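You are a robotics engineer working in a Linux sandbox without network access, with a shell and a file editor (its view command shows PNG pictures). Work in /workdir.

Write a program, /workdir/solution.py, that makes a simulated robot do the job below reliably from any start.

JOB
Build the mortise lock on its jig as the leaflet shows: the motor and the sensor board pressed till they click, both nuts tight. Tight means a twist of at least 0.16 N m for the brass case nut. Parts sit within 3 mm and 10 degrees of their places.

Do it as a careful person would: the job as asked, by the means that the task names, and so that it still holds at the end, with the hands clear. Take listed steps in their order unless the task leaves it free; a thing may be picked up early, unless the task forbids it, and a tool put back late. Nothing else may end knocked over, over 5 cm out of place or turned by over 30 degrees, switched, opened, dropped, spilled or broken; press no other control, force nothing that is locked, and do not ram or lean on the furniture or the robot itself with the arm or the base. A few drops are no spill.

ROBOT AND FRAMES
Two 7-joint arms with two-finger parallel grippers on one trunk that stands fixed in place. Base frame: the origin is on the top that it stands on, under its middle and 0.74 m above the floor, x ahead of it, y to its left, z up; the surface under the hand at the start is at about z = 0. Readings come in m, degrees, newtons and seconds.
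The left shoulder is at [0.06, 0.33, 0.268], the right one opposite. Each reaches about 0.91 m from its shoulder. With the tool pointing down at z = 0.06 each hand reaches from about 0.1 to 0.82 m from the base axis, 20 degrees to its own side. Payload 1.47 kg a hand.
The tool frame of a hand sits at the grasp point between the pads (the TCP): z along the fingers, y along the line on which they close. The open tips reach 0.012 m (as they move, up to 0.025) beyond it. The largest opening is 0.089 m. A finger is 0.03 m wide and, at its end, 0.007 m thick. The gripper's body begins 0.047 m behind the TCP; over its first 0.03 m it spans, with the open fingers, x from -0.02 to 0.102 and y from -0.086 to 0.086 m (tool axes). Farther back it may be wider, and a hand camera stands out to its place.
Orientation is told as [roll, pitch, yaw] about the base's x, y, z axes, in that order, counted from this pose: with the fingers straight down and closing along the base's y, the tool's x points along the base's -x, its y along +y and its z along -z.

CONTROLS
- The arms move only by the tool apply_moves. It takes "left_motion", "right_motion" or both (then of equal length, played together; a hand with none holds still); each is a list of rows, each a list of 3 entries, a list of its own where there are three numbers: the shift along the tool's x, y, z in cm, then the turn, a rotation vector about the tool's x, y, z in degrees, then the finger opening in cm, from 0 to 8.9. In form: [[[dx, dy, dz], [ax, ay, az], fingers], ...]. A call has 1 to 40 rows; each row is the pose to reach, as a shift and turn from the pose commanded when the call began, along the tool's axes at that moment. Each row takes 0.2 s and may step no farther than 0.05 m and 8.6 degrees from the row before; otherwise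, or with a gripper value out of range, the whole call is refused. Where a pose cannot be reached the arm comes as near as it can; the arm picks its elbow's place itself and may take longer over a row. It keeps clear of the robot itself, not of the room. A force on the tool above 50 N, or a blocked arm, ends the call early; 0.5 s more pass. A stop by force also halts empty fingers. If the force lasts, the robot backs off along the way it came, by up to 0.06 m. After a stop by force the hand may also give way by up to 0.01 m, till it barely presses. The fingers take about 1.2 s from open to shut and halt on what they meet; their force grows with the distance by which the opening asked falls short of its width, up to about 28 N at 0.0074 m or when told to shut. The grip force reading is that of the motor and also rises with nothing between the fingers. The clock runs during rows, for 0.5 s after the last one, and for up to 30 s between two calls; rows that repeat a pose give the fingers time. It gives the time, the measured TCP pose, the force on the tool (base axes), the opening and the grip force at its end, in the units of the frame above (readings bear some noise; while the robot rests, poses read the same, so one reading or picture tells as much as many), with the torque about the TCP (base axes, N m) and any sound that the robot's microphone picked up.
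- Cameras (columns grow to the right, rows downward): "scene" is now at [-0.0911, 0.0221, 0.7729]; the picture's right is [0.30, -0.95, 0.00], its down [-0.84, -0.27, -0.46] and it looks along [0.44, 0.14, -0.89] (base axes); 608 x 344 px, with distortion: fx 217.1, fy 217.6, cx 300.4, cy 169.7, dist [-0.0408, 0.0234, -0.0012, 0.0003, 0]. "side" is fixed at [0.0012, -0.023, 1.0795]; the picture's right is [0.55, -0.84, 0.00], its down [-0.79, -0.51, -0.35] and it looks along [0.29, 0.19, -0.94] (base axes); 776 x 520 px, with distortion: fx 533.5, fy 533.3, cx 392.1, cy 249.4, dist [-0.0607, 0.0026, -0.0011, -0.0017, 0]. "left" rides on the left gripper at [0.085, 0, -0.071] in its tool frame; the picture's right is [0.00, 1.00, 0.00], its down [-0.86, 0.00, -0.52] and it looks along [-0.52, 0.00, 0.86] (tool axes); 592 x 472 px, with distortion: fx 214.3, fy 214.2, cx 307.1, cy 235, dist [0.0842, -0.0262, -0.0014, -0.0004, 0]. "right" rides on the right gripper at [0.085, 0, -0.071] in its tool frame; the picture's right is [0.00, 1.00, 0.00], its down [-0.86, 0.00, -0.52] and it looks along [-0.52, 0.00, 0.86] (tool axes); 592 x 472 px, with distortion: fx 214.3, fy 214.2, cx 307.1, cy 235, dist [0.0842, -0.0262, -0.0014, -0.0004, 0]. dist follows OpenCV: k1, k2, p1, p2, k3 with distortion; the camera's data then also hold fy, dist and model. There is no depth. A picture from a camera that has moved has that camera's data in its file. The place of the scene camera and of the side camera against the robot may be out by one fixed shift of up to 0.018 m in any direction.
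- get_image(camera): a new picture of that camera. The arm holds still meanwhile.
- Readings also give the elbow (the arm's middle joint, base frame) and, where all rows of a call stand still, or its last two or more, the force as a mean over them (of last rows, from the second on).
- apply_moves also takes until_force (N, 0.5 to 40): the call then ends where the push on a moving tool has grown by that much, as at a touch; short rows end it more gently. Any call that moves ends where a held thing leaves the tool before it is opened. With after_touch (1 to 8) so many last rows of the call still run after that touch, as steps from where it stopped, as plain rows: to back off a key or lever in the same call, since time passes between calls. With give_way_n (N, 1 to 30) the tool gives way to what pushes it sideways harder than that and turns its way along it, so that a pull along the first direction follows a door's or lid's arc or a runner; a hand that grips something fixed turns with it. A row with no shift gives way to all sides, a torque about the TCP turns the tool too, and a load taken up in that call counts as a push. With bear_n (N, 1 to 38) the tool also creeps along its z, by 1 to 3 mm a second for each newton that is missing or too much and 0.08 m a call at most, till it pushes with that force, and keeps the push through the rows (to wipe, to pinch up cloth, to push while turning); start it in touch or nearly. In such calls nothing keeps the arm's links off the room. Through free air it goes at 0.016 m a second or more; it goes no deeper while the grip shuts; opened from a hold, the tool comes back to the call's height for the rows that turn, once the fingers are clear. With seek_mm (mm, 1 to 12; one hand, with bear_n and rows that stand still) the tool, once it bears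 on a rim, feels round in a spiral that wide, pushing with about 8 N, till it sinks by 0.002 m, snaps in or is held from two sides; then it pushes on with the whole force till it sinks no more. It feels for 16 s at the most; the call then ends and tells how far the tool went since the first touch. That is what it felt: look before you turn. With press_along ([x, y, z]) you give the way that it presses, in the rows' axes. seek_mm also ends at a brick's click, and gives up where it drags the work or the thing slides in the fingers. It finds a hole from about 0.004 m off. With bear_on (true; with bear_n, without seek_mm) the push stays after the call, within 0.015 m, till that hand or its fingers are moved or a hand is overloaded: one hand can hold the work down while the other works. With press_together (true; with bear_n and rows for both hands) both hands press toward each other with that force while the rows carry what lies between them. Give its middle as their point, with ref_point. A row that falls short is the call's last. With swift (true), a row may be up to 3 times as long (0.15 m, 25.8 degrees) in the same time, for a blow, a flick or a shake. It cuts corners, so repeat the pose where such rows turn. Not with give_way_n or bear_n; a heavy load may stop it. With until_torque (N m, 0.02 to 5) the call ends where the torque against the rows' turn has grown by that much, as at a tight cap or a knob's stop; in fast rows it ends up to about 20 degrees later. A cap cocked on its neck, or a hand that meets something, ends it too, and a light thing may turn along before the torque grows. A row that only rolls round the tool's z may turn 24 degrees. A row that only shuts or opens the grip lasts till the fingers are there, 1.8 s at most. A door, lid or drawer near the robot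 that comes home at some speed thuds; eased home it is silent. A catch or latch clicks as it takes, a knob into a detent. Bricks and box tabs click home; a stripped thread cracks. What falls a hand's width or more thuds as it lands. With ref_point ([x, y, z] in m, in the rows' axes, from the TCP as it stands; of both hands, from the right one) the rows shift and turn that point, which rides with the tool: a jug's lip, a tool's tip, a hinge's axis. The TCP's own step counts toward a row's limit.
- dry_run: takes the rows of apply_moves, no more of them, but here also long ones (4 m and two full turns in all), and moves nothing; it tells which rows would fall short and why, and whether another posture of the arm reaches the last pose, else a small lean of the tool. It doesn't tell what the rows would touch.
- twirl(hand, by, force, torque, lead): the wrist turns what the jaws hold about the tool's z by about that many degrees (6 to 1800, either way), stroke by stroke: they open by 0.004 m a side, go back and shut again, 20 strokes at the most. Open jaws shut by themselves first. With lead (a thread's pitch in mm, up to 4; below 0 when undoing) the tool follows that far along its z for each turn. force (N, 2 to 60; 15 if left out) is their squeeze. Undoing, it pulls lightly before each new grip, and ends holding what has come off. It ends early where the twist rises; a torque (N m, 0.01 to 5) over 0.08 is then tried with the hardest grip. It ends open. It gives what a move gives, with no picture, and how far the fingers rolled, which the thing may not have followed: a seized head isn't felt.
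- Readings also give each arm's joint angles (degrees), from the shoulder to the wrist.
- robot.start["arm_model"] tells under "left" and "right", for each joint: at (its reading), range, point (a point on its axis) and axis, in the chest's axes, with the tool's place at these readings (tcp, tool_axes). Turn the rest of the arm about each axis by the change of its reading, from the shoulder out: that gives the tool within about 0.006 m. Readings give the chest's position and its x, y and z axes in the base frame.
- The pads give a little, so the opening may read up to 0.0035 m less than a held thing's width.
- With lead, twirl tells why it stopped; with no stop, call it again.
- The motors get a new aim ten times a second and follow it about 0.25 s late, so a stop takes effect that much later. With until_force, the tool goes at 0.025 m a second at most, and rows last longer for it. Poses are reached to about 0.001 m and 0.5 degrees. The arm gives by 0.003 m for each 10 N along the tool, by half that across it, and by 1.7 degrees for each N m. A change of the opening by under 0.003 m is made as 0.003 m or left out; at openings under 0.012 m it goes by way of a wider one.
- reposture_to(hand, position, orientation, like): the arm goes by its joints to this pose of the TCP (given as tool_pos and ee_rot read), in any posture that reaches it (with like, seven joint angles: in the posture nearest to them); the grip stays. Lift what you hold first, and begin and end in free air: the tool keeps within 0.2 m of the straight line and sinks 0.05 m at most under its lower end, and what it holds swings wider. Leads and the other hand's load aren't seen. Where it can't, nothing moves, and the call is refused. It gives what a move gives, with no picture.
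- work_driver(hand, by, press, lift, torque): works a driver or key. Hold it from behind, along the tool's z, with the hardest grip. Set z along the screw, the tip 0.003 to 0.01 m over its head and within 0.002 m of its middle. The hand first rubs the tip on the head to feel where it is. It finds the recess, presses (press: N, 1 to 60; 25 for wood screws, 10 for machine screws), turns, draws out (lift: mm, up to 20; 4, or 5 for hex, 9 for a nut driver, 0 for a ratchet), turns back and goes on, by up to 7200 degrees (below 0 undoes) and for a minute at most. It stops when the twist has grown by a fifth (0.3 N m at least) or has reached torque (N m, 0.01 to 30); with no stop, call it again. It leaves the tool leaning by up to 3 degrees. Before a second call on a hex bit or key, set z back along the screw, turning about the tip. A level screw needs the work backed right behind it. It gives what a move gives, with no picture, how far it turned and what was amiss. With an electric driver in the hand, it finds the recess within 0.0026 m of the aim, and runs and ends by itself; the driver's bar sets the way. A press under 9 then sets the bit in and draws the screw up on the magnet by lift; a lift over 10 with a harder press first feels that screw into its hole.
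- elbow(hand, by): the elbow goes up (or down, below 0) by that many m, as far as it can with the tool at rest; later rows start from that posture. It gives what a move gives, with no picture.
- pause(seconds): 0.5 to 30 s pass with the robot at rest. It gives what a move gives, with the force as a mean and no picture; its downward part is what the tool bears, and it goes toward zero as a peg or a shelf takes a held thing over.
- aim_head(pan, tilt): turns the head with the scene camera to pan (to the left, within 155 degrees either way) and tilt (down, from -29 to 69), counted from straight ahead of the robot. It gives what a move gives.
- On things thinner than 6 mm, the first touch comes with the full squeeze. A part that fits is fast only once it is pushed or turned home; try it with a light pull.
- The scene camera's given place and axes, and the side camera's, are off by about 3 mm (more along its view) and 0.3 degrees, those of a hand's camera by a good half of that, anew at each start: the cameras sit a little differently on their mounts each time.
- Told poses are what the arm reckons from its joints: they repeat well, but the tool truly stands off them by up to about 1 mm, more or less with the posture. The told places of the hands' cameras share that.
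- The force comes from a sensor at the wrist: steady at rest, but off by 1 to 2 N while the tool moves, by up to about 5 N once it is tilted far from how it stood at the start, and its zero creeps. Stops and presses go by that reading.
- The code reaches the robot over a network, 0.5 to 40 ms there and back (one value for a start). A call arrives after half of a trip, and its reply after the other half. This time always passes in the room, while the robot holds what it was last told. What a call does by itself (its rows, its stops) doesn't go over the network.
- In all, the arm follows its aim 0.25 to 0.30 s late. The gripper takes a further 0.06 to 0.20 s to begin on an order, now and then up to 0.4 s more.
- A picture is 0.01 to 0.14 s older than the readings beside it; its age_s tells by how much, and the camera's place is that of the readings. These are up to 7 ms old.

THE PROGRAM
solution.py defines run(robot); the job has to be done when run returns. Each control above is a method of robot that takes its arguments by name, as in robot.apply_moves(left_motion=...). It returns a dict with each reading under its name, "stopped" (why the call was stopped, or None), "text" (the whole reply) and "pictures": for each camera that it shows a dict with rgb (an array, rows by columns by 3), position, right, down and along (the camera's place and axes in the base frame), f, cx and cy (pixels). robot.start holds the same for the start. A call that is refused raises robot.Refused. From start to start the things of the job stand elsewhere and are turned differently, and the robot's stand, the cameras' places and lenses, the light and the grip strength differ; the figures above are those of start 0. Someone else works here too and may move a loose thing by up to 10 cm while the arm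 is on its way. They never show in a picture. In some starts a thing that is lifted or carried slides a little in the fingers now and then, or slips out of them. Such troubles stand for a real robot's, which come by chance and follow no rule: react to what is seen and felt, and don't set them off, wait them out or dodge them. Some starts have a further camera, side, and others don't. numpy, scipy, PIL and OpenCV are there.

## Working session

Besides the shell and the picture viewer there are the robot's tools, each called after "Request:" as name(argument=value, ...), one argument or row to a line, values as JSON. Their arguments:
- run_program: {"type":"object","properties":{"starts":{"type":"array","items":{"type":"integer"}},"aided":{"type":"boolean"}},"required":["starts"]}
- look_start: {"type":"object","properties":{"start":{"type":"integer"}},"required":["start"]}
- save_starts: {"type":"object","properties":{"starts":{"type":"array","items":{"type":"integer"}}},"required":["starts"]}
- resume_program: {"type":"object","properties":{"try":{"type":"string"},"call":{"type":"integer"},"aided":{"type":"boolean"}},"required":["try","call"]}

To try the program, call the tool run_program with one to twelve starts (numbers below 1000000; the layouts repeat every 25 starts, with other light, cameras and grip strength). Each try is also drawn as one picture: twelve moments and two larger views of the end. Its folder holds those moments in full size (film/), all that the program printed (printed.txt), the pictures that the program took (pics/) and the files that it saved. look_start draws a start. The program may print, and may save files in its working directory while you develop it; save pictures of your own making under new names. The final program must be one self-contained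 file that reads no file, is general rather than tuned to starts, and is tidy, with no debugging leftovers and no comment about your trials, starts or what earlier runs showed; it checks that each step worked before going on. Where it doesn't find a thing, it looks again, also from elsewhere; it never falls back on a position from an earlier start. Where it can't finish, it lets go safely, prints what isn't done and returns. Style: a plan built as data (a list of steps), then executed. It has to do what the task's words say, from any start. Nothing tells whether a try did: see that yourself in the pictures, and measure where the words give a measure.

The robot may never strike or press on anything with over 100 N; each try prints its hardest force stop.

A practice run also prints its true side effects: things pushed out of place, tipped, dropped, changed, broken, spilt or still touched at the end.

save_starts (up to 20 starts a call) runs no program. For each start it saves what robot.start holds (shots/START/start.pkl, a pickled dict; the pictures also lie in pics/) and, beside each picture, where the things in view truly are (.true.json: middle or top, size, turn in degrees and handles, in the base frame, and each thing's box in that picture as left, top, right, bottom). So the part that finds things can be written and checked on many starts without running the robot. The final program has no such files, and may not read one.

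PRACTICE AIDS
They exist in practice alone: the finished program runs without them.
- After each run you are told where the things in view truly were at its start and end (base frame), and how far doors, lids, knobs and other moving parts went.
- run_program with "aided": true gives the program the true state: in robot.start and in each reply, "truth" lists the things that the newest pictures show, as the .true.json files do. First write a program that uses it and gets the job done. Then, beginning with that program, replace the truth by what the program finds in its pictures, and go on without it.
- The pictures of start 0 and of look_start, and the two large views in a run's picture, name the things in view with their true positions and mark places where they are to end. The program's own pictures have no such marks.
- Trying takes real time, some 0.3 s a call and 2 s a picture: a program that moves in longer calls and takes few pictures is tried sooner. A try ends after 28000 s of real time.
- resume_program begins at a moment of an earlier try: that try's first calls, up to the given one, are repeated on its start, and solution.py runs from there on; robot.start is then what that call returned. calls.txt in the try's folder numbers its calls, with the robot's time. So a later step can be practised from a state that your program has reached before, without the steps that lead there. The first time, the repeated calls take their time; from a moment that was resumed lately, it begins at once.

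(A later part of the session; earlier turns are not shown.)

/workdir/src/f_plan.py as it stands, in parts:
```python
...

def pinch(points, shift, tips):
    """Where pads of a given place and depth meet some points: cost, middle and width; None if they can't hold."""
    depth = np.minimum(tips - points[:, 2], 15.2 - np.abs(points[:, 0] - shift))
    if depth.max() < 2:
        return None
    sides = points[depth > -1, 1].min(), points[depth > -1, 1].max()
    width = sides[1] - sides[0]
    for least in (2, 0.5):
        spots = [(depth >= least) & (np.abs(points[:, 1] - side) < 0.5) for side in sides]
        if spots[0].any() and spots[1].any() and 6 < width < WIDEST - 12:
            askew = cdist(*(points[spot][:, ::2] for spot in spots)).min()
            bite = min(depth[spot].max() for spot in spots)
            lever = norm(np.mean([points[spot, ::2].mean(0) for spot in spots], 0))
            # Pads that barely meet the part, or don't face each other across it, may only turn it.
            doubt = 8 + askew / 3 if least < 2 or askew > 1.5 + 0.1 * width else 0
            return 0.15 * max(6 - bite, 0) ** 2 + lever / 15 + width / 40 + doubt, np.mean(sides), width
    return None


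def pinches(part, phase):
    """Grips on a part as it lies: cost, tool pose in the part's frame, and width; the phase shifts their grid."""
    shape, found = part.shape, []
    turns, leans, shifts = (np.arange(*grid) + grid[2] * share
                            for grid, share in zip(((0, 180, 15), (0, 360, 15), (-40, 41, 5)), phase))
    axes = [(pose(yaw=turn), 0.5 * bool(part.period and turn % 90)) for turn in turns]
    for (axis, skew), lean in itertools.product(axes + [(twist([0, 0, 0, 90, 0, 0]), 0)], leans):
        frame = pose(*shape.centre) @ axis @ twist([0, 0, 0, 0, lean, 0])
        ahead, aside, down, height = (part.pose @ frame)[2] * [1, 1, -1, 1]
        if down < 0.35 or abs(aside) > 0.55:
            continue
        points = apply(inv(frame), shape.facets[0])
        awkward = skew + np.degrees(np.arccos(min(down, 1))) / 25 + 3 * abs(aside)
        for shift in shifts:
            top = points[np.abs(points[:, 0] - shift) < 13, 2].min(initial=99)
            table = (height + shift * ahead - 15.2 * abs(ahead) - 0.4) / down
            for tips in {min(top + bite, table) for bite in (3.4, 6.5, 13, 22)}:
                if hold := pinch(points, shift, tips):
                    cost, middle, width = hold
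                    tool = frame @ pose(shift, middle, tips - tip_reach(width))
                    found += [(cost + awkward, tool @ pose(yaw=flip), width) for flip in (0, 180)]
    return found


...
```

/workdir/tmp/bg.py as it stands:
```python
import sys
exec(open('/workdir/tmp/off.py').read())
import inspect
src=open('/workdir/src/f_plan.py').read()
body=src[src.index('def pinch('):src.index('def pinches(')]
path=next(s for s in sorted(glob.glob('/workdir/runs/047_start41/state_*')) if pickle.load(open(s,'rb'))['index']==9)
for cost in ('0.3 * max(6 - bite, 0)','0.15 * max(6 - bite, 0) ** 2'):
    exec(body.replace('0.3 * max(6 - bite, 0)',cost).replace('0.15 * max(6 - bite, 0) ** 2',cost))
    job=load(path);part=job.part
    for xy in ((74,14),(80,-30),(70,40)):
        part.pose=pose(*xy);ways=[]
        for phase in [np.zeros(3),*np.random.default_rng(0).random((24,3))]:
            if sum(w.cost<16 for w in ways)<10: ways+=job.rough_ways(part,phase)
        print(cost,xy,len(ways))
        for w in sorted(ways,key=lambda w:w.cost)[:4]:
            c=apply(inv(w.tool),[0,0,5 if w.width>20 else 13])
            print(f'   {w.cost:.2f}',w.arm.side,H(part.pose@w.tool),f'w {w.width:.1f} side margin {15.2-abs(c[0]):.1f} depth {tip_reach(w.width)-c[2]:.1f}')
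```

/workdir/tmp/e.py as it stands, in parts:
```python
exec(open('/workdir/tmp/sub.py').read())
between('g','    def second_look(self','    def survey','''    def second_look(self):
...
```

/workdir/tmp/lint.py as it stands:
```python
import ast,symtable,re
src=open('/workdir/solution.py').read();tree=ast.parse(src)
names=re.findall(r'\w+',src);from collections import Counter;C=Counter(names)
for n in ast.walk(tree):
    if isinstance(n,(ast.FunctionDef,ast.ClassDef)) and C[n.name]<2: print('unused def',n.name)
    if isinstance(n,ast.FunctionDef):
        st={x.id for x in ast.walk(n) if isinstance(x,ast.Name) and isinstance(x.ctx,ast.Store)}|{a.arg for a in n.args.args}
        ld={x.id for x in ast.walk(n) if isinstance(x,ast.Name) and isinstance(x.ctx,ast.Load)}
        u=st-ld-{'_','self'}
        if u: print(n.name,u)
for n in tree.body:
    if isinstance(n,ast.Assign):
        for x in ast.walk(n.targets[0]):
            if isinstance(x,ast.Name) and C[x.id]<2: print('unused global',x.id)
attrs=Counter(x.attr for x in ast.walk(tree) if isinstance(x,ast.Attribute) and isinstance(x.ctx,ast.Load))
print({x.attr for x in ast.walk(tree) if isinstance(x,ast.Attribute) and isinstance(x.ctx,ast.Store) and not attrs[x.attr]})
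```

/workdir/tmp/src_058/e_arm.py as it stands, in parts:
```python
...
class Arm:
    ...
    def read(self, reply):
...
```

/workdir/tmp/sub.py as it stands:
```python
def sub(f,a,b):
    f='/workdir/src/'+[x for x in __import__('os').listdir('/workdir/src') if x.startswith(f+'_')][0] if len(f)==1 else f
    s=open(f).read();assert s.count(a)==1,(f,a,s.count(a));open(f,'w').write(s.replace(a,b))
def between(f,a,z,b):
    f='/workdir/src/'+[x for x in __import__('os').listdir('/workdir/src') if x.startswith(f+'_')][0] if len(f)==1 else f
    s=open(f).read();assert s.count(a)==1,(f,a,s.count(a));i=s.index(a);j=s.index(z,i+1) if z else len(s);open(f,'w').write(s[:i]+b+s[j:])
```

```bash
cd /workdir; cp tmp/src_058/f_plan.py tmp/f_old.py; python - <<'EOF'
exec(open('/workdir/tmp/sub.py').read())
sub('f','return 0.15 * max(6 - bite, 0) ** 2 + lever / 15 + width / 40 + doubt, np.mean(sides), width',
 '''thin = 0.3 * max(6 - bite, 0) + 0.5 * max(7 - overlap, 0)
            return thin + lever / 15 + width / 40 + doubt, np.mean(sides), width''')
sub('f','''    depth = np.minimum(tips - points[:, 2], 15.2 - np.abs(points[:, 0] - shift))
''','''    inset = 15.2 - np.abs(points[:, 0] - shift)
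    depth = np.minimum(tips - points[:, 2], inset)
''')
sub('f','''            bite = min(depth[spot].max() for spot in spots)
''','''            bite, overlap = (min(measure[spot].max() for spot in spots) for measure in (depth, inset))
''')
EOF
./py.sh tmp/val6.py > tmp/v6_new.txt 2>&1; sed -E 's/\(c [0-9.]+ /(/g; s/ [0-9]+s$//' tmp/v6_new.txt > tmp/v6_new.s; wc -l tmp/v6_new.s; grep -c "NO WAY\|Error" tmp/v6_new.s; diff tmp/v6_old.s tmp/v6_new.s | grep '^[<>]' | cut -c1-170 | head -20
sed -i "s/^for cost in .*/for cost in ('new',):/; s/^    exec(body.*/    pass/; s/for xy in .*/for xy in ((74,14),):/" tmp/bg.py; ./py.sh tmp/bg.py
```

```text
71 tmp/v6_new.s
0
< cover            90 ->   0 (w 40 lean 30/48 tip 12)
< cover            90 ->   0 (w 26 lean 30/60 tip 0)
< cover           180 ->  90 (w 55 lean 45/52 tip 0) ->   0 (w 26 lean 30/60 tip 0)
< cover            90 ->   0 (w 26 lean 30/60 tip 0)
> cover            90 ->   0 (w 40 lean 15/63 tip 12)
> cover            90 ->   0 (w 26 lean 60/30 tip 0)
> cover           180 ->  90 (w 55 lean 45/52 tip 0) ->   0 (w 25 lean 15/63 tip 12)
> cover            90 ->   0 (w 25 lean 15/63 tip 12)
< copper tumbler   90 ->   0 (w 26 lean 30/48 tip 12)
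> copper tumbler   90 ->   0 (w 26 lean 60/6 tip 24)
< follower        180 ->  90 (w 24 lean 30/61 tip 0) ->   0 (w 51 lean 60/18 tip 12)
> follower        180 ->  90 (w 24 lean 30/61 tip 0) ->   0 (w 51 lean 15/63 tip 12)
< motor            90 ->   0 (w 38 lean 30/48 tip 12)
> motor            90 ->   0 (w 63 lean 15/63 tip 12)
new (74, 14) 60
   4.32 left [  81.36   16.04   29.58 -165.     30.  ] w 23.8 side margin 9.5 depth -0.2
   4.40 right [  81.36   16.04   29.58 -165.     30.  ] w 23.8 side margin 9.5 depth -0.2
   4.51 left [  81.63   13.98   29.58 -180.     30.  ] w 23.9 side margin 9.5 depth -0.2
   4.58 right [  81.63   13.98   29.58 -180.     30.  ] w 23.9 side margin 9.5 depth -0.2
```

```bash
cd /workdir; python - <<'EOF'
exec(open('/workdir/tmp/sub.py').read())
old=open('/workdir/tmp/src_058/f_plan.py').read()
between('f','def pinch(','def pinches(',old[old.index('def pinch('):old.index('def pinches(')])
sub('f','''                    cost, middle, width = hold
''','''                    cost, middle, width = hold
                    if not part.period:     # the pads' edges squeeze a round part out
                        cost += max(abs(shift) - 10, 0) / 3
''')
EOF
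diff tmp/src_058/f_plan.py src/f_plan.py; ./py.sh tmp/val6.py > tmp/v6_new.txt 2>&1; sed -E 's/\(c [0-9.]+ /(/g; s/ [0-9]+s$//' tmp/v6_new.txt > tmp/v6_new.s; wc -l tmp/v6_new.s; grep -c "NO WAY\|Error" tmp/v6_new.s; diff tmp/v6_old.s tmp/v6_new.s | grep '^[<>]' | cut -c1-170 | head -20; ./py.sh tmp/bg.py; python build.py final; python tmp/lint.py; awk 'length>120' solution.py | wc -l; cp solution.py tmp/final_071.py
```

```text
60a61,62
>                     if not part.period:     # the pads' edges squeeze a round part out
>                         cost += max(abs(shift) - 10, 0) / 3
129d130
<     on_tray = ('white', 'mat')
134,135c135,136
<             + [Thing(f'{metal} tumbler', 360, (2,), 16, on_tray, 'pedestal') for metal in ('brass', 'blue', 'copper')]
<             + [Thing('bar', 90, (42,), 8, on_tray, 'socket', roll=180), Thing('spring', 180, (6,), roll=7.5),
---
>             + [Thing(f'{metal} tumbler', 360, (2,), 16, ON_TRAY, 'pedestal') for metal in ('brass', 'blue', 'copper')]
>             + [Thing('bar', 90, (42,), TRAY_TOP, ON_TRAY, 'socket', roll=180), Thing('spring', 180, (6,), roll=7.5),
71 tmp/v6_new.s
0
new (74, 14) 60
   4.32 left [  81.36   16.04   29.58 -165.     30.  ] w 23.8 side margin 9.5 depth -0.2
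   4.40 right [  81.36   16.04   29.58 -165.     30.  ] w 23.8 side margin 9.5 depth -0.2
   4.51 left [  81.63   13.98   29.58 -180.     30.  ] w 23.9 side margin 9.5 depth -0.2
   4.58 right [  81.63   13.98   29.58 -180.     30.  ] w 23.9 side margin 9.5 depth -0.2
2117 lines
_candidates {'row'}
set()
0
```

Request:
run_program(
  starts=[166,142,128,129,130],
)

```text
start 166: the program ran to its end; ended at 1570 s after 1081 calls; force stops 0; side effects: none; picture: runs/071_start166/film.png
truly, at the start (base frame, m): brass latch bolt middle [0.277, 0.464, 0.009], turned 31.0 degrees; red bolt spring middle [0.184, 0.443, 0.006], turned 111.0 degrees; bronze follower middle [0.204, 0.291, 0.01], turned -146.0 degrees; steel dead bolt middle [0.249, 0.608, 0.009], turned 116.0 degrees; brass tumbler plate middle [0.443, 0.313, 0.018], turned -88.0 degrees; blue tumbler plate middle [0.441, 0.364, 0.018], turned -88.0 degrees; copper tumbler plate middle [0.439, 0.416, 0.018], turned -88.0 degrees; large white gear middle [0.408, -0.066, 0.008], turned -99.0 degrees; small black gear middle [0.075, 0.015, 0.008], turned -62.0 degrees; yellow spacer sleeve middle [0.365, 0.552, 0.01], turned -138.0 degrees; yellow spacer sleeve middle [0.453, 0.455, 0.018], turned -86.0 degrees; mortise case cover middle [0.339, -0.264, 0.014], turned -80.0 degrees; square handle bar middle [0.452, 0.541, 0.04], turned -88.0 degrees; brass case nut middle [0.406, 0.212, 0.009], turned 115.0 degrees; brass case nut middle [0.587, -0.089, 0.009], turned 148.0 degrees; worm drive motor middle [0.376, 0.015, 0.008], turned -89.0 degrees
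truly, at the end (base frame, m): brass latch bolt middle [0.322, 0.24, 0.024], turned -90.0 degrees; red bolt spring middle [0.275, 0.24, 0.021], turned 91.0 degrees; bronze follower middle [0.303, 0.219, 0.025], turned -90.0 degrees; steel dead bolt middle [0.308, 0.166, 0.024], turned -90.0 degrees; brass tumbler plate middle [0.299, 0.168, 0.021], turned -90.0 degrees; blue tumbler plate middle [0.299, 0.168, 0.025], turned -90.0 degrees; copper tumbler plate middle [0.299, 0.168, 0.029], turned -89.0 degrees; large white gear middle [0.293, 0.124, 0.023], turned -70.0 degrees; small black gear middle [0.318, 0.108, 0.023], turned 8.0 degrees; yellow spacer sleeve middle [0.339, 0.206, 0.025], turned -168.0 degrees; yellow spacer sleeve middle [0.266, 0.141, 0.025], turned 139.0 degrees; mortise case cover middle [0.304, 0.17, 0.033], turned -90.0 degrees; square handle bar middle [0.303, 0.206, 0.047], turned -90.0 degrees; brass case nut middle [0.266, 0.141, 0.046], turned 46.0 degrees; brass case nut middle [0.339, 0.206, 0.046], turned 75.0 degrees; worm drive motor middle [0.296, 0.091, 0.023], turned -91.0 degrees
Setback: the spring slipped in the fingers.
The spring is fitted, at attempt 2.
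The latch bolt is fitted, at attempt 1.
The dead bolt is fitted, at attempt 1.
The follower is fitted, at attempt 2.
The brass tumbler is fitted, at attempt 1.
The blue tumbler is fitted, at attempt 1.
The copper tumbler is fitted, at attempt 1.
The sensor board is fitted, at attempt 1.
The motor is fitted, at attempt 2.
Setback: there is no free way for the left hand.
The black gear is fitted, at attempt 3.
The white gear is fitted, at attempt 1.
The sleeve is fitted, at attempt 1.
The sleeve is fitted, at attempt 1.
The cover is fitted, at attempt 1.
Setback: the nut slipped in the fingers.
Setback: there is no free way for the left hand.
Setback: there is no free way for the left hand.
The nut is fitted, at attempt 6.
The nut is fitted, at attempt 1.
The bar has slid in the fingers.
The bar is fitted, at attempt 1.

start 142: the program ran to its end; ended at 1145 s after 758 calls; force stops 0; side effects: none; picture: runs/071_start142/film.png
truly, at the start (base frame, m): brass latch bolt middle [0.233, 0.526, 0.009], turned 13.0 degrees; red bolt spring middle [0.532, 0.531, 0.006], turned 7.0 degrees; bronze follower middle [0.153, 0.215, 0.01], turned -99.0 degrees; steel dead bolt middle [0.249, 0.352, 0.009], turned -7.0 degrees; brass tumbler plate middle [0.429, 0.38, 0.018], turned -87.0 degrees; blue tumbler plate middle [0.426, 0.432, 0.018], turned -87.0 degrees; copper tumbler plate middle [0.423, 0.484, 0.018], turned -87.0 degrees; large white gear middle [0.39, -0.015, 0.008], turned -46.0 degrees; small black gear middle [0.312, -0.135, 0.008], turned -104.0 degrees; yellow spacer sleeve middle [0.411, 0.22, 0.01], turned -89.0 degrees; yellow spacer sleeve middle [0.531, 0.478, 0.01], turned 32.0 degrees; mortise case cover middle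 [0.431, -0.164, 0.014], turned -87.0 degrees; square handle bar middle [0.434, 0.609, 0.04], turned -87.0 degrees; brass case nut middle [0.465, 0.11, 0.009], turned 110.0 degrees; brass case nut middle [0.23, -0.01, 0.009], turned 106.0 degrees; worm drive motor middle [0.337, -0.062, 0.008], turned 0.0 degrees
truly, at the end (base frame, m): brass latch bolt middle [0.321, 0.24, 0.024], turned -90.0 degrees; red bolt spring middle [0.277, 0.239, 0.021], turned 90.0 degrees; bronze follower middle [0.302, 0.22, 0.025], turned -90.0 degrees; steel dead bolt middle [0.309, 0.166, 0.024], turned -90.0 degrees; brass tumbler plate middle [0.299, 0.168, 0.021], turned -91.0 degrees; blue tumbler plate middle [0.299, 0.168, 0.025], turned -91.0 degrees; copper tumbler plate middle [0.299, 0.169, 0.029], turned -90.0 degrees; large white gear middle [0.293, 0.124, 0.023], turned -16.0 degrees; small black gear middle [0.319, 0.108, 0.023], turned -148.0 degrees; yellow spacer sleeve middle [0.339, 0.206, 0.025], turned -72.0 degrees; yellow spacer sleeve middle [0.266, 0.141, 0.025], turned 61.0 degrees; mortise case cover middle [0.304, 0.17, 0.033], turned -90.0 degrees; square handle bar middle [0.302, 0.206, 0.047], turned -180.0 degrees; brass case nut middle [0.266, 0.141, 0.046], turned 41.0 degrees; brass case nut middle [0.339, 0.206, 0.046], turned 62.0 degrees; worm drive motor middle [0.296, 0.091, 0.023], turned -89.0 degrees
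The spring is fitted, at attempt 2.
The latch bolt is fitted, at attempt 1.
The dead bolt is fitted, at attempt 1.
The follower is fitted, at attempt 2.
The brass tumbler is fitted, at attempt 1.
The blue tumbler is fitted, at attempt 1.
The copper tumbler is fitted, at attempt 1.
The sensor board is fitted, at attempt 1.
The motor is fitted, at attempt 1.
The black gear is fitted, at attempt 1.
The white gear is fitted, at attempt 1.
The sleeve is fitted, at attempt 1.
The sleeve is fitted, at attempt 1.
The cover is fitted, at attempt 1.
The nut is fitted, at attempt 1.
The nut is fitted, at attempt 1.
The bar is fitted, at attempt 1.

start 128: the program ran to its end; ended at 1236 s after 817 calls; force stops 0; side effects: none; picture: runs/071_start128/film.png
truly, at the start (base frame, m): brass latch bolt middle [0.2, 0.282, 0.009], turned 59.0 degrees; red bolt spring middle [0.397, 0.246, 0.006], turned -178.0 degrees; bronze follower middle [0.322, 0.401, 0.01], turned 125.0 degrees; steel dead bolt middle [0.274, 0.602, 0.009], turned -170.0 degrees; brass tumbler plate middle [0.412, 0.372, 0.018], turned -93.0 degrees; blue tumbler plate middle [0.415, 0.424, 0.018], turned -93.0 degrees; copper tumbler plate middle [0.418, 0.475, 0.018], turned -93.0 degrees; large white gear middle [0.366, -0.022, 0.008], turned 58.0 degrees; small black gear middle [0.151, 0.203, 0.008], turned 59.0 degrees; yellow spacer sleeve middle [0.492, 0.188, 0.01], turned -161.0 degrees; yellow spacer sleeve middle [0.318, 0.496, 0.01], turned -171.0 degrees; mortise case cover middle [0.501, -0.126, 0.014], turned -8.0 degrees; square handle bar middle [0.442, 0.598, 0.04], turned -93.0 degrees; brass case nut middle [0.168, -0.225, 0.009], turned 113.0 degrees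; brass case nut middle [0.425, 0.188, 0.009], turned 25.0 degrees; worm drive motor middle [0.169, 0.086, 0.008], turned -144.0 degrees
truly, at the end (base frame, m): brass latch bolt middle [0.322, 0.24, 0.024], turned -90.0 degrees; red bolt spring middle [0.275, 0.241, 0.021], turned -90.0 degrees; bronze follower middle [0.303, 0.22, 0.025], turned -89.0 degrees; steel dead bolt middle [0.309, 0.166, 0.024], turned -90.0 degrees; brass tumbler plate middle [0.299, 0.168, 0.021], turned -90.0 degrees; blue tumbler plate middle [0.3, 0.168, 0.025], turned -90.0 degrees; copper tumbler plate middle [0.3, 0.168, 0.029], turned -90.0 degrees; large white gear middle [0.293, 0.124, 0.023], turned 89.0 degrees; small black gear middle [0.319, 0.108, 0.023], turned 0.0 degrees; yellow spacer sleeve middle [0.266, 0.141, 0.025], turned 123.0 degrees; mortise case cover middle [0.304, 0.169, 0.033], turned -90.0 degrees; square handle bar middle [0.303, 0.207, 0.047], turned -179.0 degrees; brass case nut middle [0.339, 0.206, 0.046], turned 24.0 degrees; brass case nut middle [0.266, 0.141, 0.046], turned -42.0 degrees; worm drive motor middle [0.297, 0.091, 0.023], turned -91.0 degrees; kitting board middle [0.418, 0.479, 0.013], turned -93.0 degrees
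The spring is fitted, at attempt 2.
The latch bolt is fitted, at attempt 2.
The dead bolt is fitted, at attempt 1.
The follower is fitted, at attempt 1.
The brass tumbler is fitted, at attempt 1.
The blue tumbler is fitted, at attempt 1.
The copper tumbler is fitted, at attempt 1.
The sensor board is fitted, at attempt 1.
The motor is fitted, at attempt 1.
The black gear is fitted, at attempt 2.
The white gear is fitted, at attempt 1.
The sleeve is fitted, at attempt 1.
The sleeve is fitted, at attempt 1.
The cover is fitted, at attempt 1.
The nut is fitted, at attempt 2.
The nut is fitted, at attempt 1.
The bar is fitted, at attempt 1.

start 129: the program ran to its end; ended at 1174 s after 760 calls; force stops 0; side effects: none; picture: runs/071_start129/film.png
truly, at the start (base frame, m): brass latch bolt middle [0.465, 0.174, 0.009], turned -174.0 degrees; red bolt spring middle [0.477, 0.364, 0.006], turned -175.0 degrees; bronze follower middle [0.369, 0.647, 0.01], turned -86.0 degrees; steel dead bolt middle [0.256, 0.405, 0.009], turned 176.0 degrees; brass tumbler plate middle [0.415, 0.352, 0.018], turned -90.0 degrees; blue tumbler plate middle [0.415, 0.404, 0.018], turned -90.0 degrees; copper tumbler plate middle [0.415, 0.456, 0.018], turned -90.0 degrees; large white gear middle [0.207, 0.02, 0.008], turned 51.0 degrees; small black gear middle [0.2, 0.099, 0.008], turned 36.0 degrees; yellow spacer sleeve middle [0.334, 0.353, 0.01], turned -39.0 degrees; yellow spacer sleeve middle [0.433, 0.237, 0.01], turned 145.0 degrees; mortise case cover middle [0.472, -0.129, 0.014], turned 173.0 degrees; square handle bar middle [0.433, 0.58, 0.04], turned -90.0 degrees; brass case nut middle [0.447, 0.045, 0.009], turned 21.0 degrees; brass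 case nut middle [0.121, -0.064, 0.009], turned -114.0 degrees; worm drive motor middle [0.124, 0.248, 0.008], turned 3.0 degrees
truly, at the end (base frame, m): brass latch bolt middle [0.321, 0.24, 0.024], turned -90.0 degrees; red bolt spring middle [0.276, 0.241, 0.021], turned 90.0 degrees; bronze follower middle [0.303, 0.219, 0.025], turned -90.0 degrees; steel dead bolt middle [0.308, 0.166, 0.024], turned -90.0 degrees; brass tumbler plate middle [0.299, 0.168, 0.021], turned -90.0 degrees; blue tumbler plate middle [0.299, 0.168, 0.025], turned -90.0 degrees; copper tumbler plate middle [0.299, 0.168, 0.029], turned -90.0 degrees; large white gear middle [0.293, 0.124, 0.023], turned 96.0 degrees; small black gear middle [0.318, 0.108, 0.023], turned -10.0 degrees; yellow spacer sleeve middle [0.34, 0.206, 0.025], turned -39.0 degrees; yellow spacer sleeve middle [0.266, 0.141, 0.025], turned 100.0 degrees; mortise case cover middle [0.304, 0.17, 0.033], turned -90.0 degrees; square handle bar middle [0.303, 0.205, 0.047], turned -178.0 degrees; brass case nut middle [0.266, 0.141, 0.046], turned -51.0 degrees; brass case nut middle [0.339, 0.206, 0.046], turned -168.0 degrees; worm drive motor middle [0.297, 0.091, 0.023], turned -90.0 degrees
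The spring is fitted, at attempt 1.
The latch bolt is fitted, at attempt 1.
The dead bolt is fitted, at attempt 1.
The follower is fitted, at attempt 1.
The brass tumbler is fitted, at attempt 1.
The blue tumbler is fitted, at attempt 1.
The copper tumbler is fitted, at attempt 1.
The sensor board is fitted, at attempt 1.
The motor is fitted, at attempt 2.
The black gear is fitted, at attempt 1.
The white gear is fitted, at attempt 1.
The sleeve is fitted, at attempt 1.
The sleeve is fitted, at attempt 1.
The cover is fitted, at attempt 1.
The nut is fitted, at attempt 1.
The nut is fitted, at attempt 1.
The bar is fitted, at attempt 1.

start 130: the program ran to its end; ended at 1303 s after 867 calls; force stops 0; side effects: none; picture: runs/071_start130/film.png
truly, at the start (base frame, m): brass latch bolt middle [0.172, 0.332, 0.009], turned -138.0 degrees; red bolt spring middle [0.177, 0.272, 0.006], turned 168.0 degrees; bronze follower middle [0.415, 0.109, 0.01], turned 174.0 degrees; steel dead bolt middle [0.356, 0.675, 0.009], turned 37.0 degrees; brass tumbler plate middle [0.437, 0.356, 0.018], turned -87.0 degrees; blue tumbler plate middle [0.434, 0.408, 0.018], turned -87.0 degrees; copper tumbler plate middle [0.432, 0.46, 0.018], turned -87.0 degrees; large white gear middle [0.24, -0.083, 0.008], turned -86.0 degrees; small black gear middle [0.482, -0.146, 0.008], turned 45.0 degrees; yellow spacer sleeve middle [0.368, 0.498, 0.01], turned 116.0 degrees; yellow spacer sleeve middle [0.227, 0.433, 0.01], turned 98.0 degrees; mortise case cover middle [0.364, -0.238, 0.014], turned 92.0 degrees; square handle bar middle [0.444, 0.585, 0.04], turned -87.0 degrees; brass case nut middle [0.305, -0.087, 0.009], turned -93.0 degrees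; brass case nut middle [0.433, -0.009, 0.009], turned -82.0 degrees; worm drive motor middle [0.426, 0.248, 0.008], turned -1.0 degrees
truly, at the end (base frame, m): brass latch bolt middle [0.322, 0.24, 0.024], turned -90.0 degrees; red bolt spring middle [0.277, 0.239, 0.021], turned -90.0 degrees; bronze follower middle [0.304, 0.22, 0.025], turned -90.0 degrees; steel dead bolt middle [0.309, 0.166, 0.024], turned -90.0 degrees; brass tumbler plate middle [0.299, 0.168, 0.021], turned -91.0 degrees; blue tumbler plate middle [0.3, 0.168, 0.025], turned -91.0 degrees; copper tumbler plate middle [0.299, 0.168, 0.029], turned -90.0 degrees; large white gear middle [0.294, 0.124, 0.023], turned -40.0 degrees; small black gear middle [0.318, 0.108, 0.023], turned -15.0 degrees; yellow spacer sleeve middle [0.266, 0.14, 0.025], turned 69.0 degrees; yellow spacer sleeve middle [0.34, 0.206, 0.025], turned 144.0 degrees; mortise case cover middle [0.304, 0.169, 0.033], turned -90.0 degrees; square handle bar middle [0.304, 0.207, 0.047], turned -90.0 degrees; brass case nut middle [0.266, 0.141, 0.046], turned -162.0 degrees; brass case nut middle [0.339, 0.206, 0.046], turned -131.0 degrees; worm drive motor middle [0.297, 0.091, 0.023], turned -91.0 degrees
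The spring is fitted, at attempt 2.
Setback: the latch bolt slipped in the fingers.
The latch bolt is fitted, at attempt 3.
The dead bolt is fitted, at attempt 1.
The follower is fitted, at attempt 1.
The brass tumbler is fitted, at attempt 1.
The blue tumbler is fitted, at attempt 1.
The copper tumbler is fitted, at attempt 1.
The sensor board is fitted, at attempt 1.
The motor is fitted, at attempt 1.
The black gear is fitted, at attempt 1.
The white gear is fitted, at attempt 1.
The sleeve is fitted, at attempt 1.
The sleeve is fitted, at attempt 1.
Setback: the cover slipped in the fingers.
Setback: the cover slipped in the fingers.
The cover is fitted, at attempt 3.
The nut is fitted, at attempt 1.
The nut is fitted, at attempt 1.
The bar is fitted, at attempt 1.
```

```bash
cd /workdir; cmp solution.py tmp/final_071.py && echo "final_071 in place"
```

```text
final_071 in place
```

Request:
run_program(
  starts=[131,132,133,134,135],
)

```text
start 131: the program ran to its end; ended at 1144 s after 772 calls; force stops 0; side effects: none; picture: runs/072_start131/film.png
truly, at the start (base frame, m): brass latch bolt middle [0.453, 0.128, 0.009], turned -120.0 degrees; red bolt spring middle [0.498, 0.606, 0.006], turned 66.0 degrees; bronze follower middle [0.215, 0.293, 0.01], turned -114.0 degrees; steel dead bolt middle [0.228, 0.475, 0.009], turned -132.0 degrees; brass tumbler plate middle [0.415, 0.352, 0.018], turned -90.0 degrees; blue tumbler plate middle [0.415, 0.404, 0.018], turned -90.0 degrees; copper tumbler plate middle [0.415, 0.456, 0.018], turned -90.0 degrees; large white gear middle [0.421, 0.024, 0.008], turned 78.0 degrees; small black gear middle [0.293, -0.034, 0.008], turned 43.0 degrees; yellow spacer sleeve middle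 [0.338, 0.341, 0.01], turned -160.0 degrees; yellow spacer sleeve middle [0.303, 0.352, 0.01], turned 89.0 degrees; mortise case cover middle [0.477, -0.166, 0.014], turned -69.0 degrees; square handle bar middle [0.433, 0.58, 0.04], turned -90.0 degrees; brass case nut middle [0.329, -0.259, 0.009], turned 2.0 degrees; brass case nut middle [0.366, 0.004, 0.009], turned -153.0 degrees; worm drive motor middle [0.477, -0.003, 0.008], turned -20.0 degrees
truly, at the end (base frame, m): brass latch bolt middle [0.322, 0.24, 0.024], turned -89.0 degrees; red bolt spring middle [0.276, 0.24, 0.021], turned -91.0 degrees; bronze follower middle [0.303, 0.219, 0.025], turned -90.0 degrees; steel dead bolt middle [0.309, 0.166, 0.024], turned -90.0 degrees; brass tumbler plate middle [0.3, 0.168, 0.021], turned -91.0 degrees; blue tumbler plate middle [0.3, 0.168, 0.025], turned -91.0 degrees; copper tumbler plate middle [0.3, 0.168, 0.029], turned -91.0 degrees; large white gear middle [0.293, 0.124, 0.023], turned 107.0 degrees; small black gear middle [0.318, 0.108, 0.023], turned -2.0 degrees; yellow spacer sleeve middle [0.266, 0.141, 0.025], turned 155.0 degrees; yellow spacer sleeve middle [0.34, 0.206, 0.025], turned 89.0 degrees; mortise case cover middle [0.304, 0.169, 0.033], turned -90.0 degrees; square handle bar middle [0.303, 0.206, 0.047], turned -180.0 degrees; brass case nut middle [0.266, 0.141, 0.046], turned -63.0 degrees; brass case nut middle [0.339, 0.206, 0.046], turned 154.0 degrees; worm drive motor middle [0.296, 0.091, 0.023], turned -91.0 degrees
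The spring is fitted, at attempt 1.
The latch bolt is fitted, at attempt 1.
The dead bolt is fitted, at attempt 1.
Setback: the follower slipped in the fingers.
Setback: the follower slipped in the fingers.
The follower is fitted, at attempt 3.
The brass tumbler is fitted, at attempt 1.
The blue tumbler is fitted, at attempt 1.
Setback: the copper tumbler slipped in the fingers.
The copper tumbler is fitted, at attempt 2.
The sensor board is fitted, at attempt 1.
The motor is fitted, at attempt 1.
The black gear is fitted, at attempt 1.
The white gear is fitted, at attempt 1.
The sleeve is fitted, at attempt 1.
The sleeve is fitted, at attempt 1.
The cover is fitted, at attempt 1.
The nut is fitted, at attempt 1.
The nut is fitted, at attempt 1.
The bar is fitted, at attempt 1.

start 132: the program ran to its end; ended at 1253 s after 856 calls; force stops 0; side effects: none; picture: runs/072_start132/film.png
truly, at the start (base frame, m): brass latch bolt middle [0.175, 0.238, 0.009], turned -114.0 degrees; red bolt spring middle [0.152, 0.329, 0.006], turned -179.0 degrees; bronze follower middle [0.284, 0.309, 0.01], turned 57.0 degrees; steel dead bolt middle [0.41, 0.65, 0.009], turned -62.0 degrees; brass tumbler plate middle [0.397, 0.354, 0.018], turned -87.0 degrees; blue tumbler plate middle [0.394, 0.406, 0.018], turned -87.0 degrees; copper tumbler plate middle [0.391, 0.458, 0.018], turned -87.0 degrees; large white gear middle [0.369, -0.027, 0.008], turned -2.0 degrees; small black gear middle [0.299, -0.084, 0.008], turned -58.0 degrees; yellow spacer sleeve middle [0.232, 0.54, 0.01], turned 73.0 degrees; yellow spacer sleeve middle [0.483, 0.45, 0.01], turned 103.0 degrees; mortise case cover middle [0.363, -0.294, 0.014], turned -112.0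 degrees; square handle bar middle [0.403, 0.582, 0.04], turned -87.0 degrees; brass case nut middle [0.385, -0.08, 0.009], turned -72.0 degrees; brass case nut middle [0.146, 0.124, 0.009], turned -54.0 degrees; worm drive motor middle [0.435, -0.036, 0.008], turned -84.0 degrees
truly, at the end (base frame, m): brass latch bolt middle [0.322, 0.24, 0.024], turned -90.0 degrees; red bolt spring middle [0.276, 0.239, 0.021], turned -90.0 degrees; bronze follower middle [0.303, 0.22, 0.025], turned -89.0 degrees; steel dead bolt middle [0.309, 0.166, 0.024], turned -90.0 degrees; brass tumbler plate middle [0.299, 0.168, 0.021], turned -90.0 degrees; blue tumbler plate middle [0.299, 0.168, 0.025], turned -90.0 degrees; copper tumbler plate middle [0.3, 0.168, 0.029], turned -90.0 degrees; large white gear middle [0.293, 0.124, 0.023], turned 28.0 degrees; small black gear middle [0.319, 0.108, 0.023], turned -102.0 degrees; yellow spacer sleeve middle [0.267, 0.141, 0.025], turned 13.0 degrees; yellow spacer sleeve middle [0.34, 0.206, 0.025], turned 104.0 degrees; mortise case cover middle [0.304, 0.171, 0.033], turned -90.0 degrees; square handle bar middle [0.303, 0.207, 0.047], turned -179.0 degrees; brass case nut middle [0.266, 0.141, 0.046], turned -142.0 degrees; brass case nut middle [0.339, 0.206, 0.046], turned -107.0 degrees; worm drive motor middle [0.296, 0.091, 0.023], turned -91.0 degrees
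Setback: the spring is not rightly between the fingers.
Setback: the left arm did not get through: it fell short.
Setback: the left arm did not get through: it fell short.
Setback: the left arm did not get through: it fell short.
The spring is fitted, at attempt 5.
The latch bolt is fitted, at attempt 2.
The dead bolt is fitted, at attempt 1.
The follower is fitted, at attempt 2.
The brass tumbler is fitted, at attempt 1.
The blue tumbler is fitted, at attempt 1.
The copper tumbler is fitted, at attempt 1.
The sensor board is fitted, at attempt 2.
The motor is fitted, at attempt 1.
The black gear is fitted, at attempt 1.
The white gear is fitted, at attempt 1.
The sleeve is fitted, at attempt 1.
The sleeve is fitted, at attempt 1.
The cover is fitted, at attempt 1.
The nut is fitted, at attempt 1.
The nut is fitted, at attempt 1.
The bar is fitted, at attempt 1.

start 133: the program ran to its end; ended at 1121 s after 747 calls; force stops 0; side effects: none; picture: runs/072_start133/film.png
truly, at the start (base frame, m): brass latch bolt middle [0.33, 0.536, 0.009], turned -21.0 degrees; red bolt spring middle [0.293, 0.393, 0.006], turned 176.0 degrees; bronze follower middle [0.141, 0.231, 0.01], turned -6.0 degrees; steel dead bolt middle [0.497, 0.693, 0.009], turned 149.0 degrees; brass tumbler plate middle [0.407, 0.354, 0.018], turned -90.0 degrees; blue tumbler plate middle [0.408, 0.406, 0.018], turned -90.0 degrees; copper tumbler plate middle [0.408, 0.458, 0.018], turned -90.0 degrees; large white gear middle [0.199, 0.089, 0.008], turned 83.0 degrees; small black gear middle [0.42, 0.157, 0.008], turned -108.0 degrees; yellow spacer sleeve middle [0.504, 0.43, 0.01], turned -111.0 degrees; yellow spacer sleeve middle [0.485, 0.532, 0.01],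 turned 41.0 degrees; mortise case cover middle [0.499, -0.213, 0.014], turned 84.0 degrees; square handle bar middle [0.426, 0.582, 0.04], turned -90.0 degrees; brass case nut middle [0.201, -0.025, 0.009], turned -79.0 degrees; brass case nut middle [0.381, -0.166, 0.009], turned 118.0 degrees; worm drive motor middle [0.27, -0.173, 0.008], turned 129.0 degrees
truly, at the end (base frame, m): brass latch bolt middle [0.322, 0.24, 0.024], turned -90.0 degrees; red bolt spring middle [0.277, 0.241, 0.021], turned 90.0 degrees; bronze follower middle [0.304, 0.219, 0.025], turned -90.0 degrees; steel dead bolt middle [0.308, 0.166, 0.024], turned -90.0 degrees; brass tumbler plate middle [0.3, 0.168, 0.021], turned -90.0 degrees; blue tumbler plate middle [0.3, 0.168, 0.025], turned -90.0 degrees; copper tumbler plate middle [0.3, 0.168, 0.029], turned -90.0 degrees; large white gear middle [0.293, 0.123, 0.023], turned 128.0 degrees; small black gear middle [0.319, 0.108, 0.023], turned 180.0 degrees; yellow spacer sleeve middle [0.266, 0.141, 0.025], turned -157.0 degrees; yellow spacer sleeve middle [0.34, 0.206, 0.025], turned -21.0 degrees; mortise case cover middle [0.304, 0.169, 0.033], turned -90.0 degrees; square handle bar middle [0.304, 0.205, 0.047], turned -90.0 degrees; brass case nut middle [0.339, 0.206, 0.046], turned -128.0 degrees; brass case nut middle [0.266, 0.141, 0.046], turned 47.0 degrees; worm drive motor middle [0.297, 0.091, 0.023], turned -89.0 degrees
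The spring is fitted, at attempt 1.
The latch bolt is fitted, at attempt 1.
The dead bolt is fitted, at attempt 1.
The follower is fitted, at attempt 2.
The brass tumbler is fitted, at attempt 1.
The blue tumbler is fitted, at attempt 1.
The copper tumbler is fitted, at attempt 1.
The sensor board is fitted, at attempt 1.
The motor is fitted, at attempt 1.
The black gear is fitted, at attempt 1.
The white gear is fitted, at attempt 1.
The sleeve is fitted, at attempt 1.
The sleeve is fitted, at attempt 1.
The cover is fitted, at attempt 1.
The nut is fitted, at attempt 1.
The nut is fitted, at attempt 1.
The bar is fitted, at attempt 2.

start 134: the program ran to its end; ended at 1379 s after 885 calls; force stops 0; side effects: none; picture: runs/072_start134/film.png
truly, at the start (base frame, m): brass latch bolt middle [0.244, 0.619, 0.009], turned 88.0 degrees; red bolt spring middle [0.612, 0.433, 0.006], turned 12.0 degrees; bronze follower middle [0.267, 0.379, 0.01], turned 102.0 degrees; steel dead bolt middle [0.233, 0.498, 0.009], turned -3.0 degrees; brass tumbler plate middle [0.415, 0.352, 0.018], turned -90.0 degrees; blue tumbler plate middle [0.415, 0.404, 0.018], turned -90.0 degrees; copper tumbler plate middle [0.415, 0.456, 0.018], turned -90.0 degrees; large white gear middle [0.44, 0.112, 0.008], turned 2.0 degrees; small black gear middle [0.161, 0.01, 0.008], turned -149.0 degrees; yellow spacer sleeve middle [0.491, 0.48, 0.01], turned -17.0 degrees; yellow spacer sleeve middle [0.342, 0.452, 0.01], turned -105.0 degrees; mortise case cover middle [0.556, -0.147, 0.014], turned 3.0 degrees; square handle bar middle [0.433, 0.58, 0.04], turned -90.0 degrees; brass case nut middle [0.365, 0.014, 0.009], turned 163.0 degrees; brass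 case nut middle [0.141, 0.075, 0.009], turned 98.0 degrees; worm drive motor middle [0.276, 0.018, 0.008], turned -65.0 degrees
truly, at the end (base frame, m): brass latch bolt middle [0.322, 0.24, 0.024], turned -91.0 degrees; red bolt spring middle [0.276, 0.24, 0.021], turned 90.0 degrees; bronze follower middle [0.303, 0.22, 0.025], turned -90.0 degrees; steel dead bolt middle [0.309, 0.166, 0.024], turned -91.0 degrees; brass tumbler plate middle [0.299, 0.168, 0.021], turned -89.0 degrees; blue tumbler plate middle [0.3, 0.168, 0.025], turned -89.0 degrees; copper tumbler plate middle [0.299, 0.168, 0.029], turned -89.0 degrees; large white gear middle [0.293, 0.124, 0.023], turned 16.0 degrees; small black gear middle [0.318, 0.108, 0.023], turned -178.0 degrees; yellow spacer sleeve middle [0.266, 0.141, 0.025], turned -92.0 degrees; yellow spacer sleeve middle [0.34, 0.206, 0.025], turned -134.0 degrees; mortise case cover middle [0.304, 0.169, 0.033], turned -90.0 degrees; square handle bar middle [0.304, 0.207, 0.047], turned -90.0 degrees; brass case nut middle [0.339, 0.206, 0.046], turned 114.0 degrees; brass case nut middle [0.266, 0.141, 0.046], turned 32.0 degrees; worm drive motor middle [0.296, 0.091, 0.023], turned -91.0 degrees
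Setback: the spring slipped in the fingers.
The spring is fitted, at attempt 5.
The latch bolt is fitted, at attempt 1.
The dead bolt is fitted, at attempt 1.
The follower is fitted, at attempt 1.
Setback: the brass tumbler slipped in the fingers.
The brass tumbler is fitted, at attempt 2.
The blue tumbler is fitted, at attempt 1.
The copper tumbler is fitted, at attempt 1.
The sensor board is fitted, at attempt 1.
Setback: the motor slipped in the fingers.
The motor is fitted, at attempt 2.
The black gear is fitted, at attempt 1.
The white gear is fitted, at attempt 1.
The sleeve is fitted, at attempt 1.
The sleeve is fitted, at attempt 1.
The cover is fitted, at attempt 1.
The nut is fitted, at attempt 1.
The nut is fitted, at attempt 1.
The bar is fitted, at attempt 1.

start 135: the program ran to its end; ended at 1313 s after 878 calls; force stops 0; side effects: none; picture: runs/072_start135/film.png
truly, at the start (base frame, m): brass latch bolt middle [0.41, 0.131, 0.009], turned -113.0 degrees; red bolt spring middle [0.475, 0.504, 0.006], turned 16.0 degrees; bronze follower middle [0.315, 0.501, 0.01], turned -11.0 degrees; steel dead bolt middle [0.192, 0.482, 0.009], turned 0.0 degrees; brass tumbler plate middle [0.4, 0.336, 0.018], turned -89.0 degrees; blue tumbler plate middle [0.4, 0.388, 0.018], turned -89.0 degrees; copper tumbler plate middle [0.399, 0.44, 0.018], turned -89.0 degrees; large white gear middle [0.45, 0.267, 0.008], turned 49.0 degrees; small black gear middle [0.176, 0.256, 0.008], turned -141.0 degrees; yellow spacer sleeve middle [0.252, 0.435, 0.01], turned 60.0 degrees; yellow spacer sleeve middle [0.524, 0.587, 0.01], turned 146.0 degrees; mortise case cover middle [0.415, -0.175, 0.014], turned -34.0 degrees; square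 handle bar middle [0.415, 0.564, 0.04], turned -89.0 degrees; brass case nut middle [0.402, 0.014, 0.009], turned -115.0 degrees; brass case nut middle [0.206, 0.086, 0.009], turned -173.0 degrees; worm drive motor middle [0.135, 0.07, 0.008], turned 5.0 degrees
truly, at the end (base frame, m): brass latch bolt middle [0.322, 0.24, 0.024], turned -90.0 degrees; red bolt spring middle [0.277, 0.241, 0.021], turned 90.0 degrees; bronze follower middle [0.304, 0.219, 0.025], turned -90.0 degrees; steel dead bolt middle [0.309, 0.166, 0.024], turned -90.0 degrees; brass tumbler plate middle [0.299, 0.168, 0.021], turned -90.0 degrees; blue tumbler plate middle [0.299, 0.168, 0.025], turned -90.0 degrees; copper tumbler plate middle [0.299, 0.168, 0.029], turned -90.0 degrees; large white gear middle [0.293, 0.124, 0.023], turned 50.0 degrees; small black gear middle [0.318, 0.108, 0.023], turned 115.0 degrees; yellow spacer sleeve middle [0.34, 0.206, 0.025], turned -74.0 degrees; yellow spacer sleeve middle [0.267, 0.141, 0.025], turned -19.0 degrees; mortise case cover middle [0.304, 0.17, 0.033], turned -90.0 degrees; square handle bar middle [0.304, 0.206, 0.047], turned 180.0 degrees; brass case nut middle [0.339, 0.206, 0.046], turned -169.0 degrees; brass case nut middle [0.266, 0.141, 0.046], turned 129.0 degrees; worm drive motor middle [0.297, 0.091, 0.023], turned -91.0 degrees
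The spring is fitted, at attempt 1.
The latch bolt is fitted, at attempt 1.
Setback: the dead bolt slipped in the fingers.
The dead bolt is fitted, at attempt 2.
The follower is not seen in its seat.
The follower is fitted, at attempt 2.
The brass tumbler is fitted, at attempt 1.
The blue tumbler is fitted, at attempt 1.
The copper tumbler is fitted, at attempt 1.
The sensor board is fitted, at attempt 1.
The motor is fitted, at attempt 1.
The black gear is fitted, at attempt 2.
The white gear is fitted, at attempt 1.
The sleeve is fitted, at attempt 1.
Setback: the sleeve slipped in the fingers.
Setback: the sleeve slipped in the fingers.
The sleeve is fitted, at attempt 3.
The cover has slid in the fingers.
The cover is fitted, at attempt 1.
The nut is fitted, at attempt 1.
The nut is fitted, at attempt 1.
The bar is fitted, at attempt 1.
```

```bash
cd /workdir && cmp solution.py tmp/final_071.py && echo same && python tmp/lint.py; wc -l solution.py; ls runs | tail -15; ls runs/072_start135
```

```text
same
_candidates {'row'}
set()
2117 solution.py
066_start141
067_start141
068_start141
069_start141
070_start141
071_start128
071_start129
071_start130
071_start142
071_start166
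072_start131
072_start132
072_start133
072_start134
072_start135
calls.txt
film
film.png
pics
printed.txt
solution.py
```

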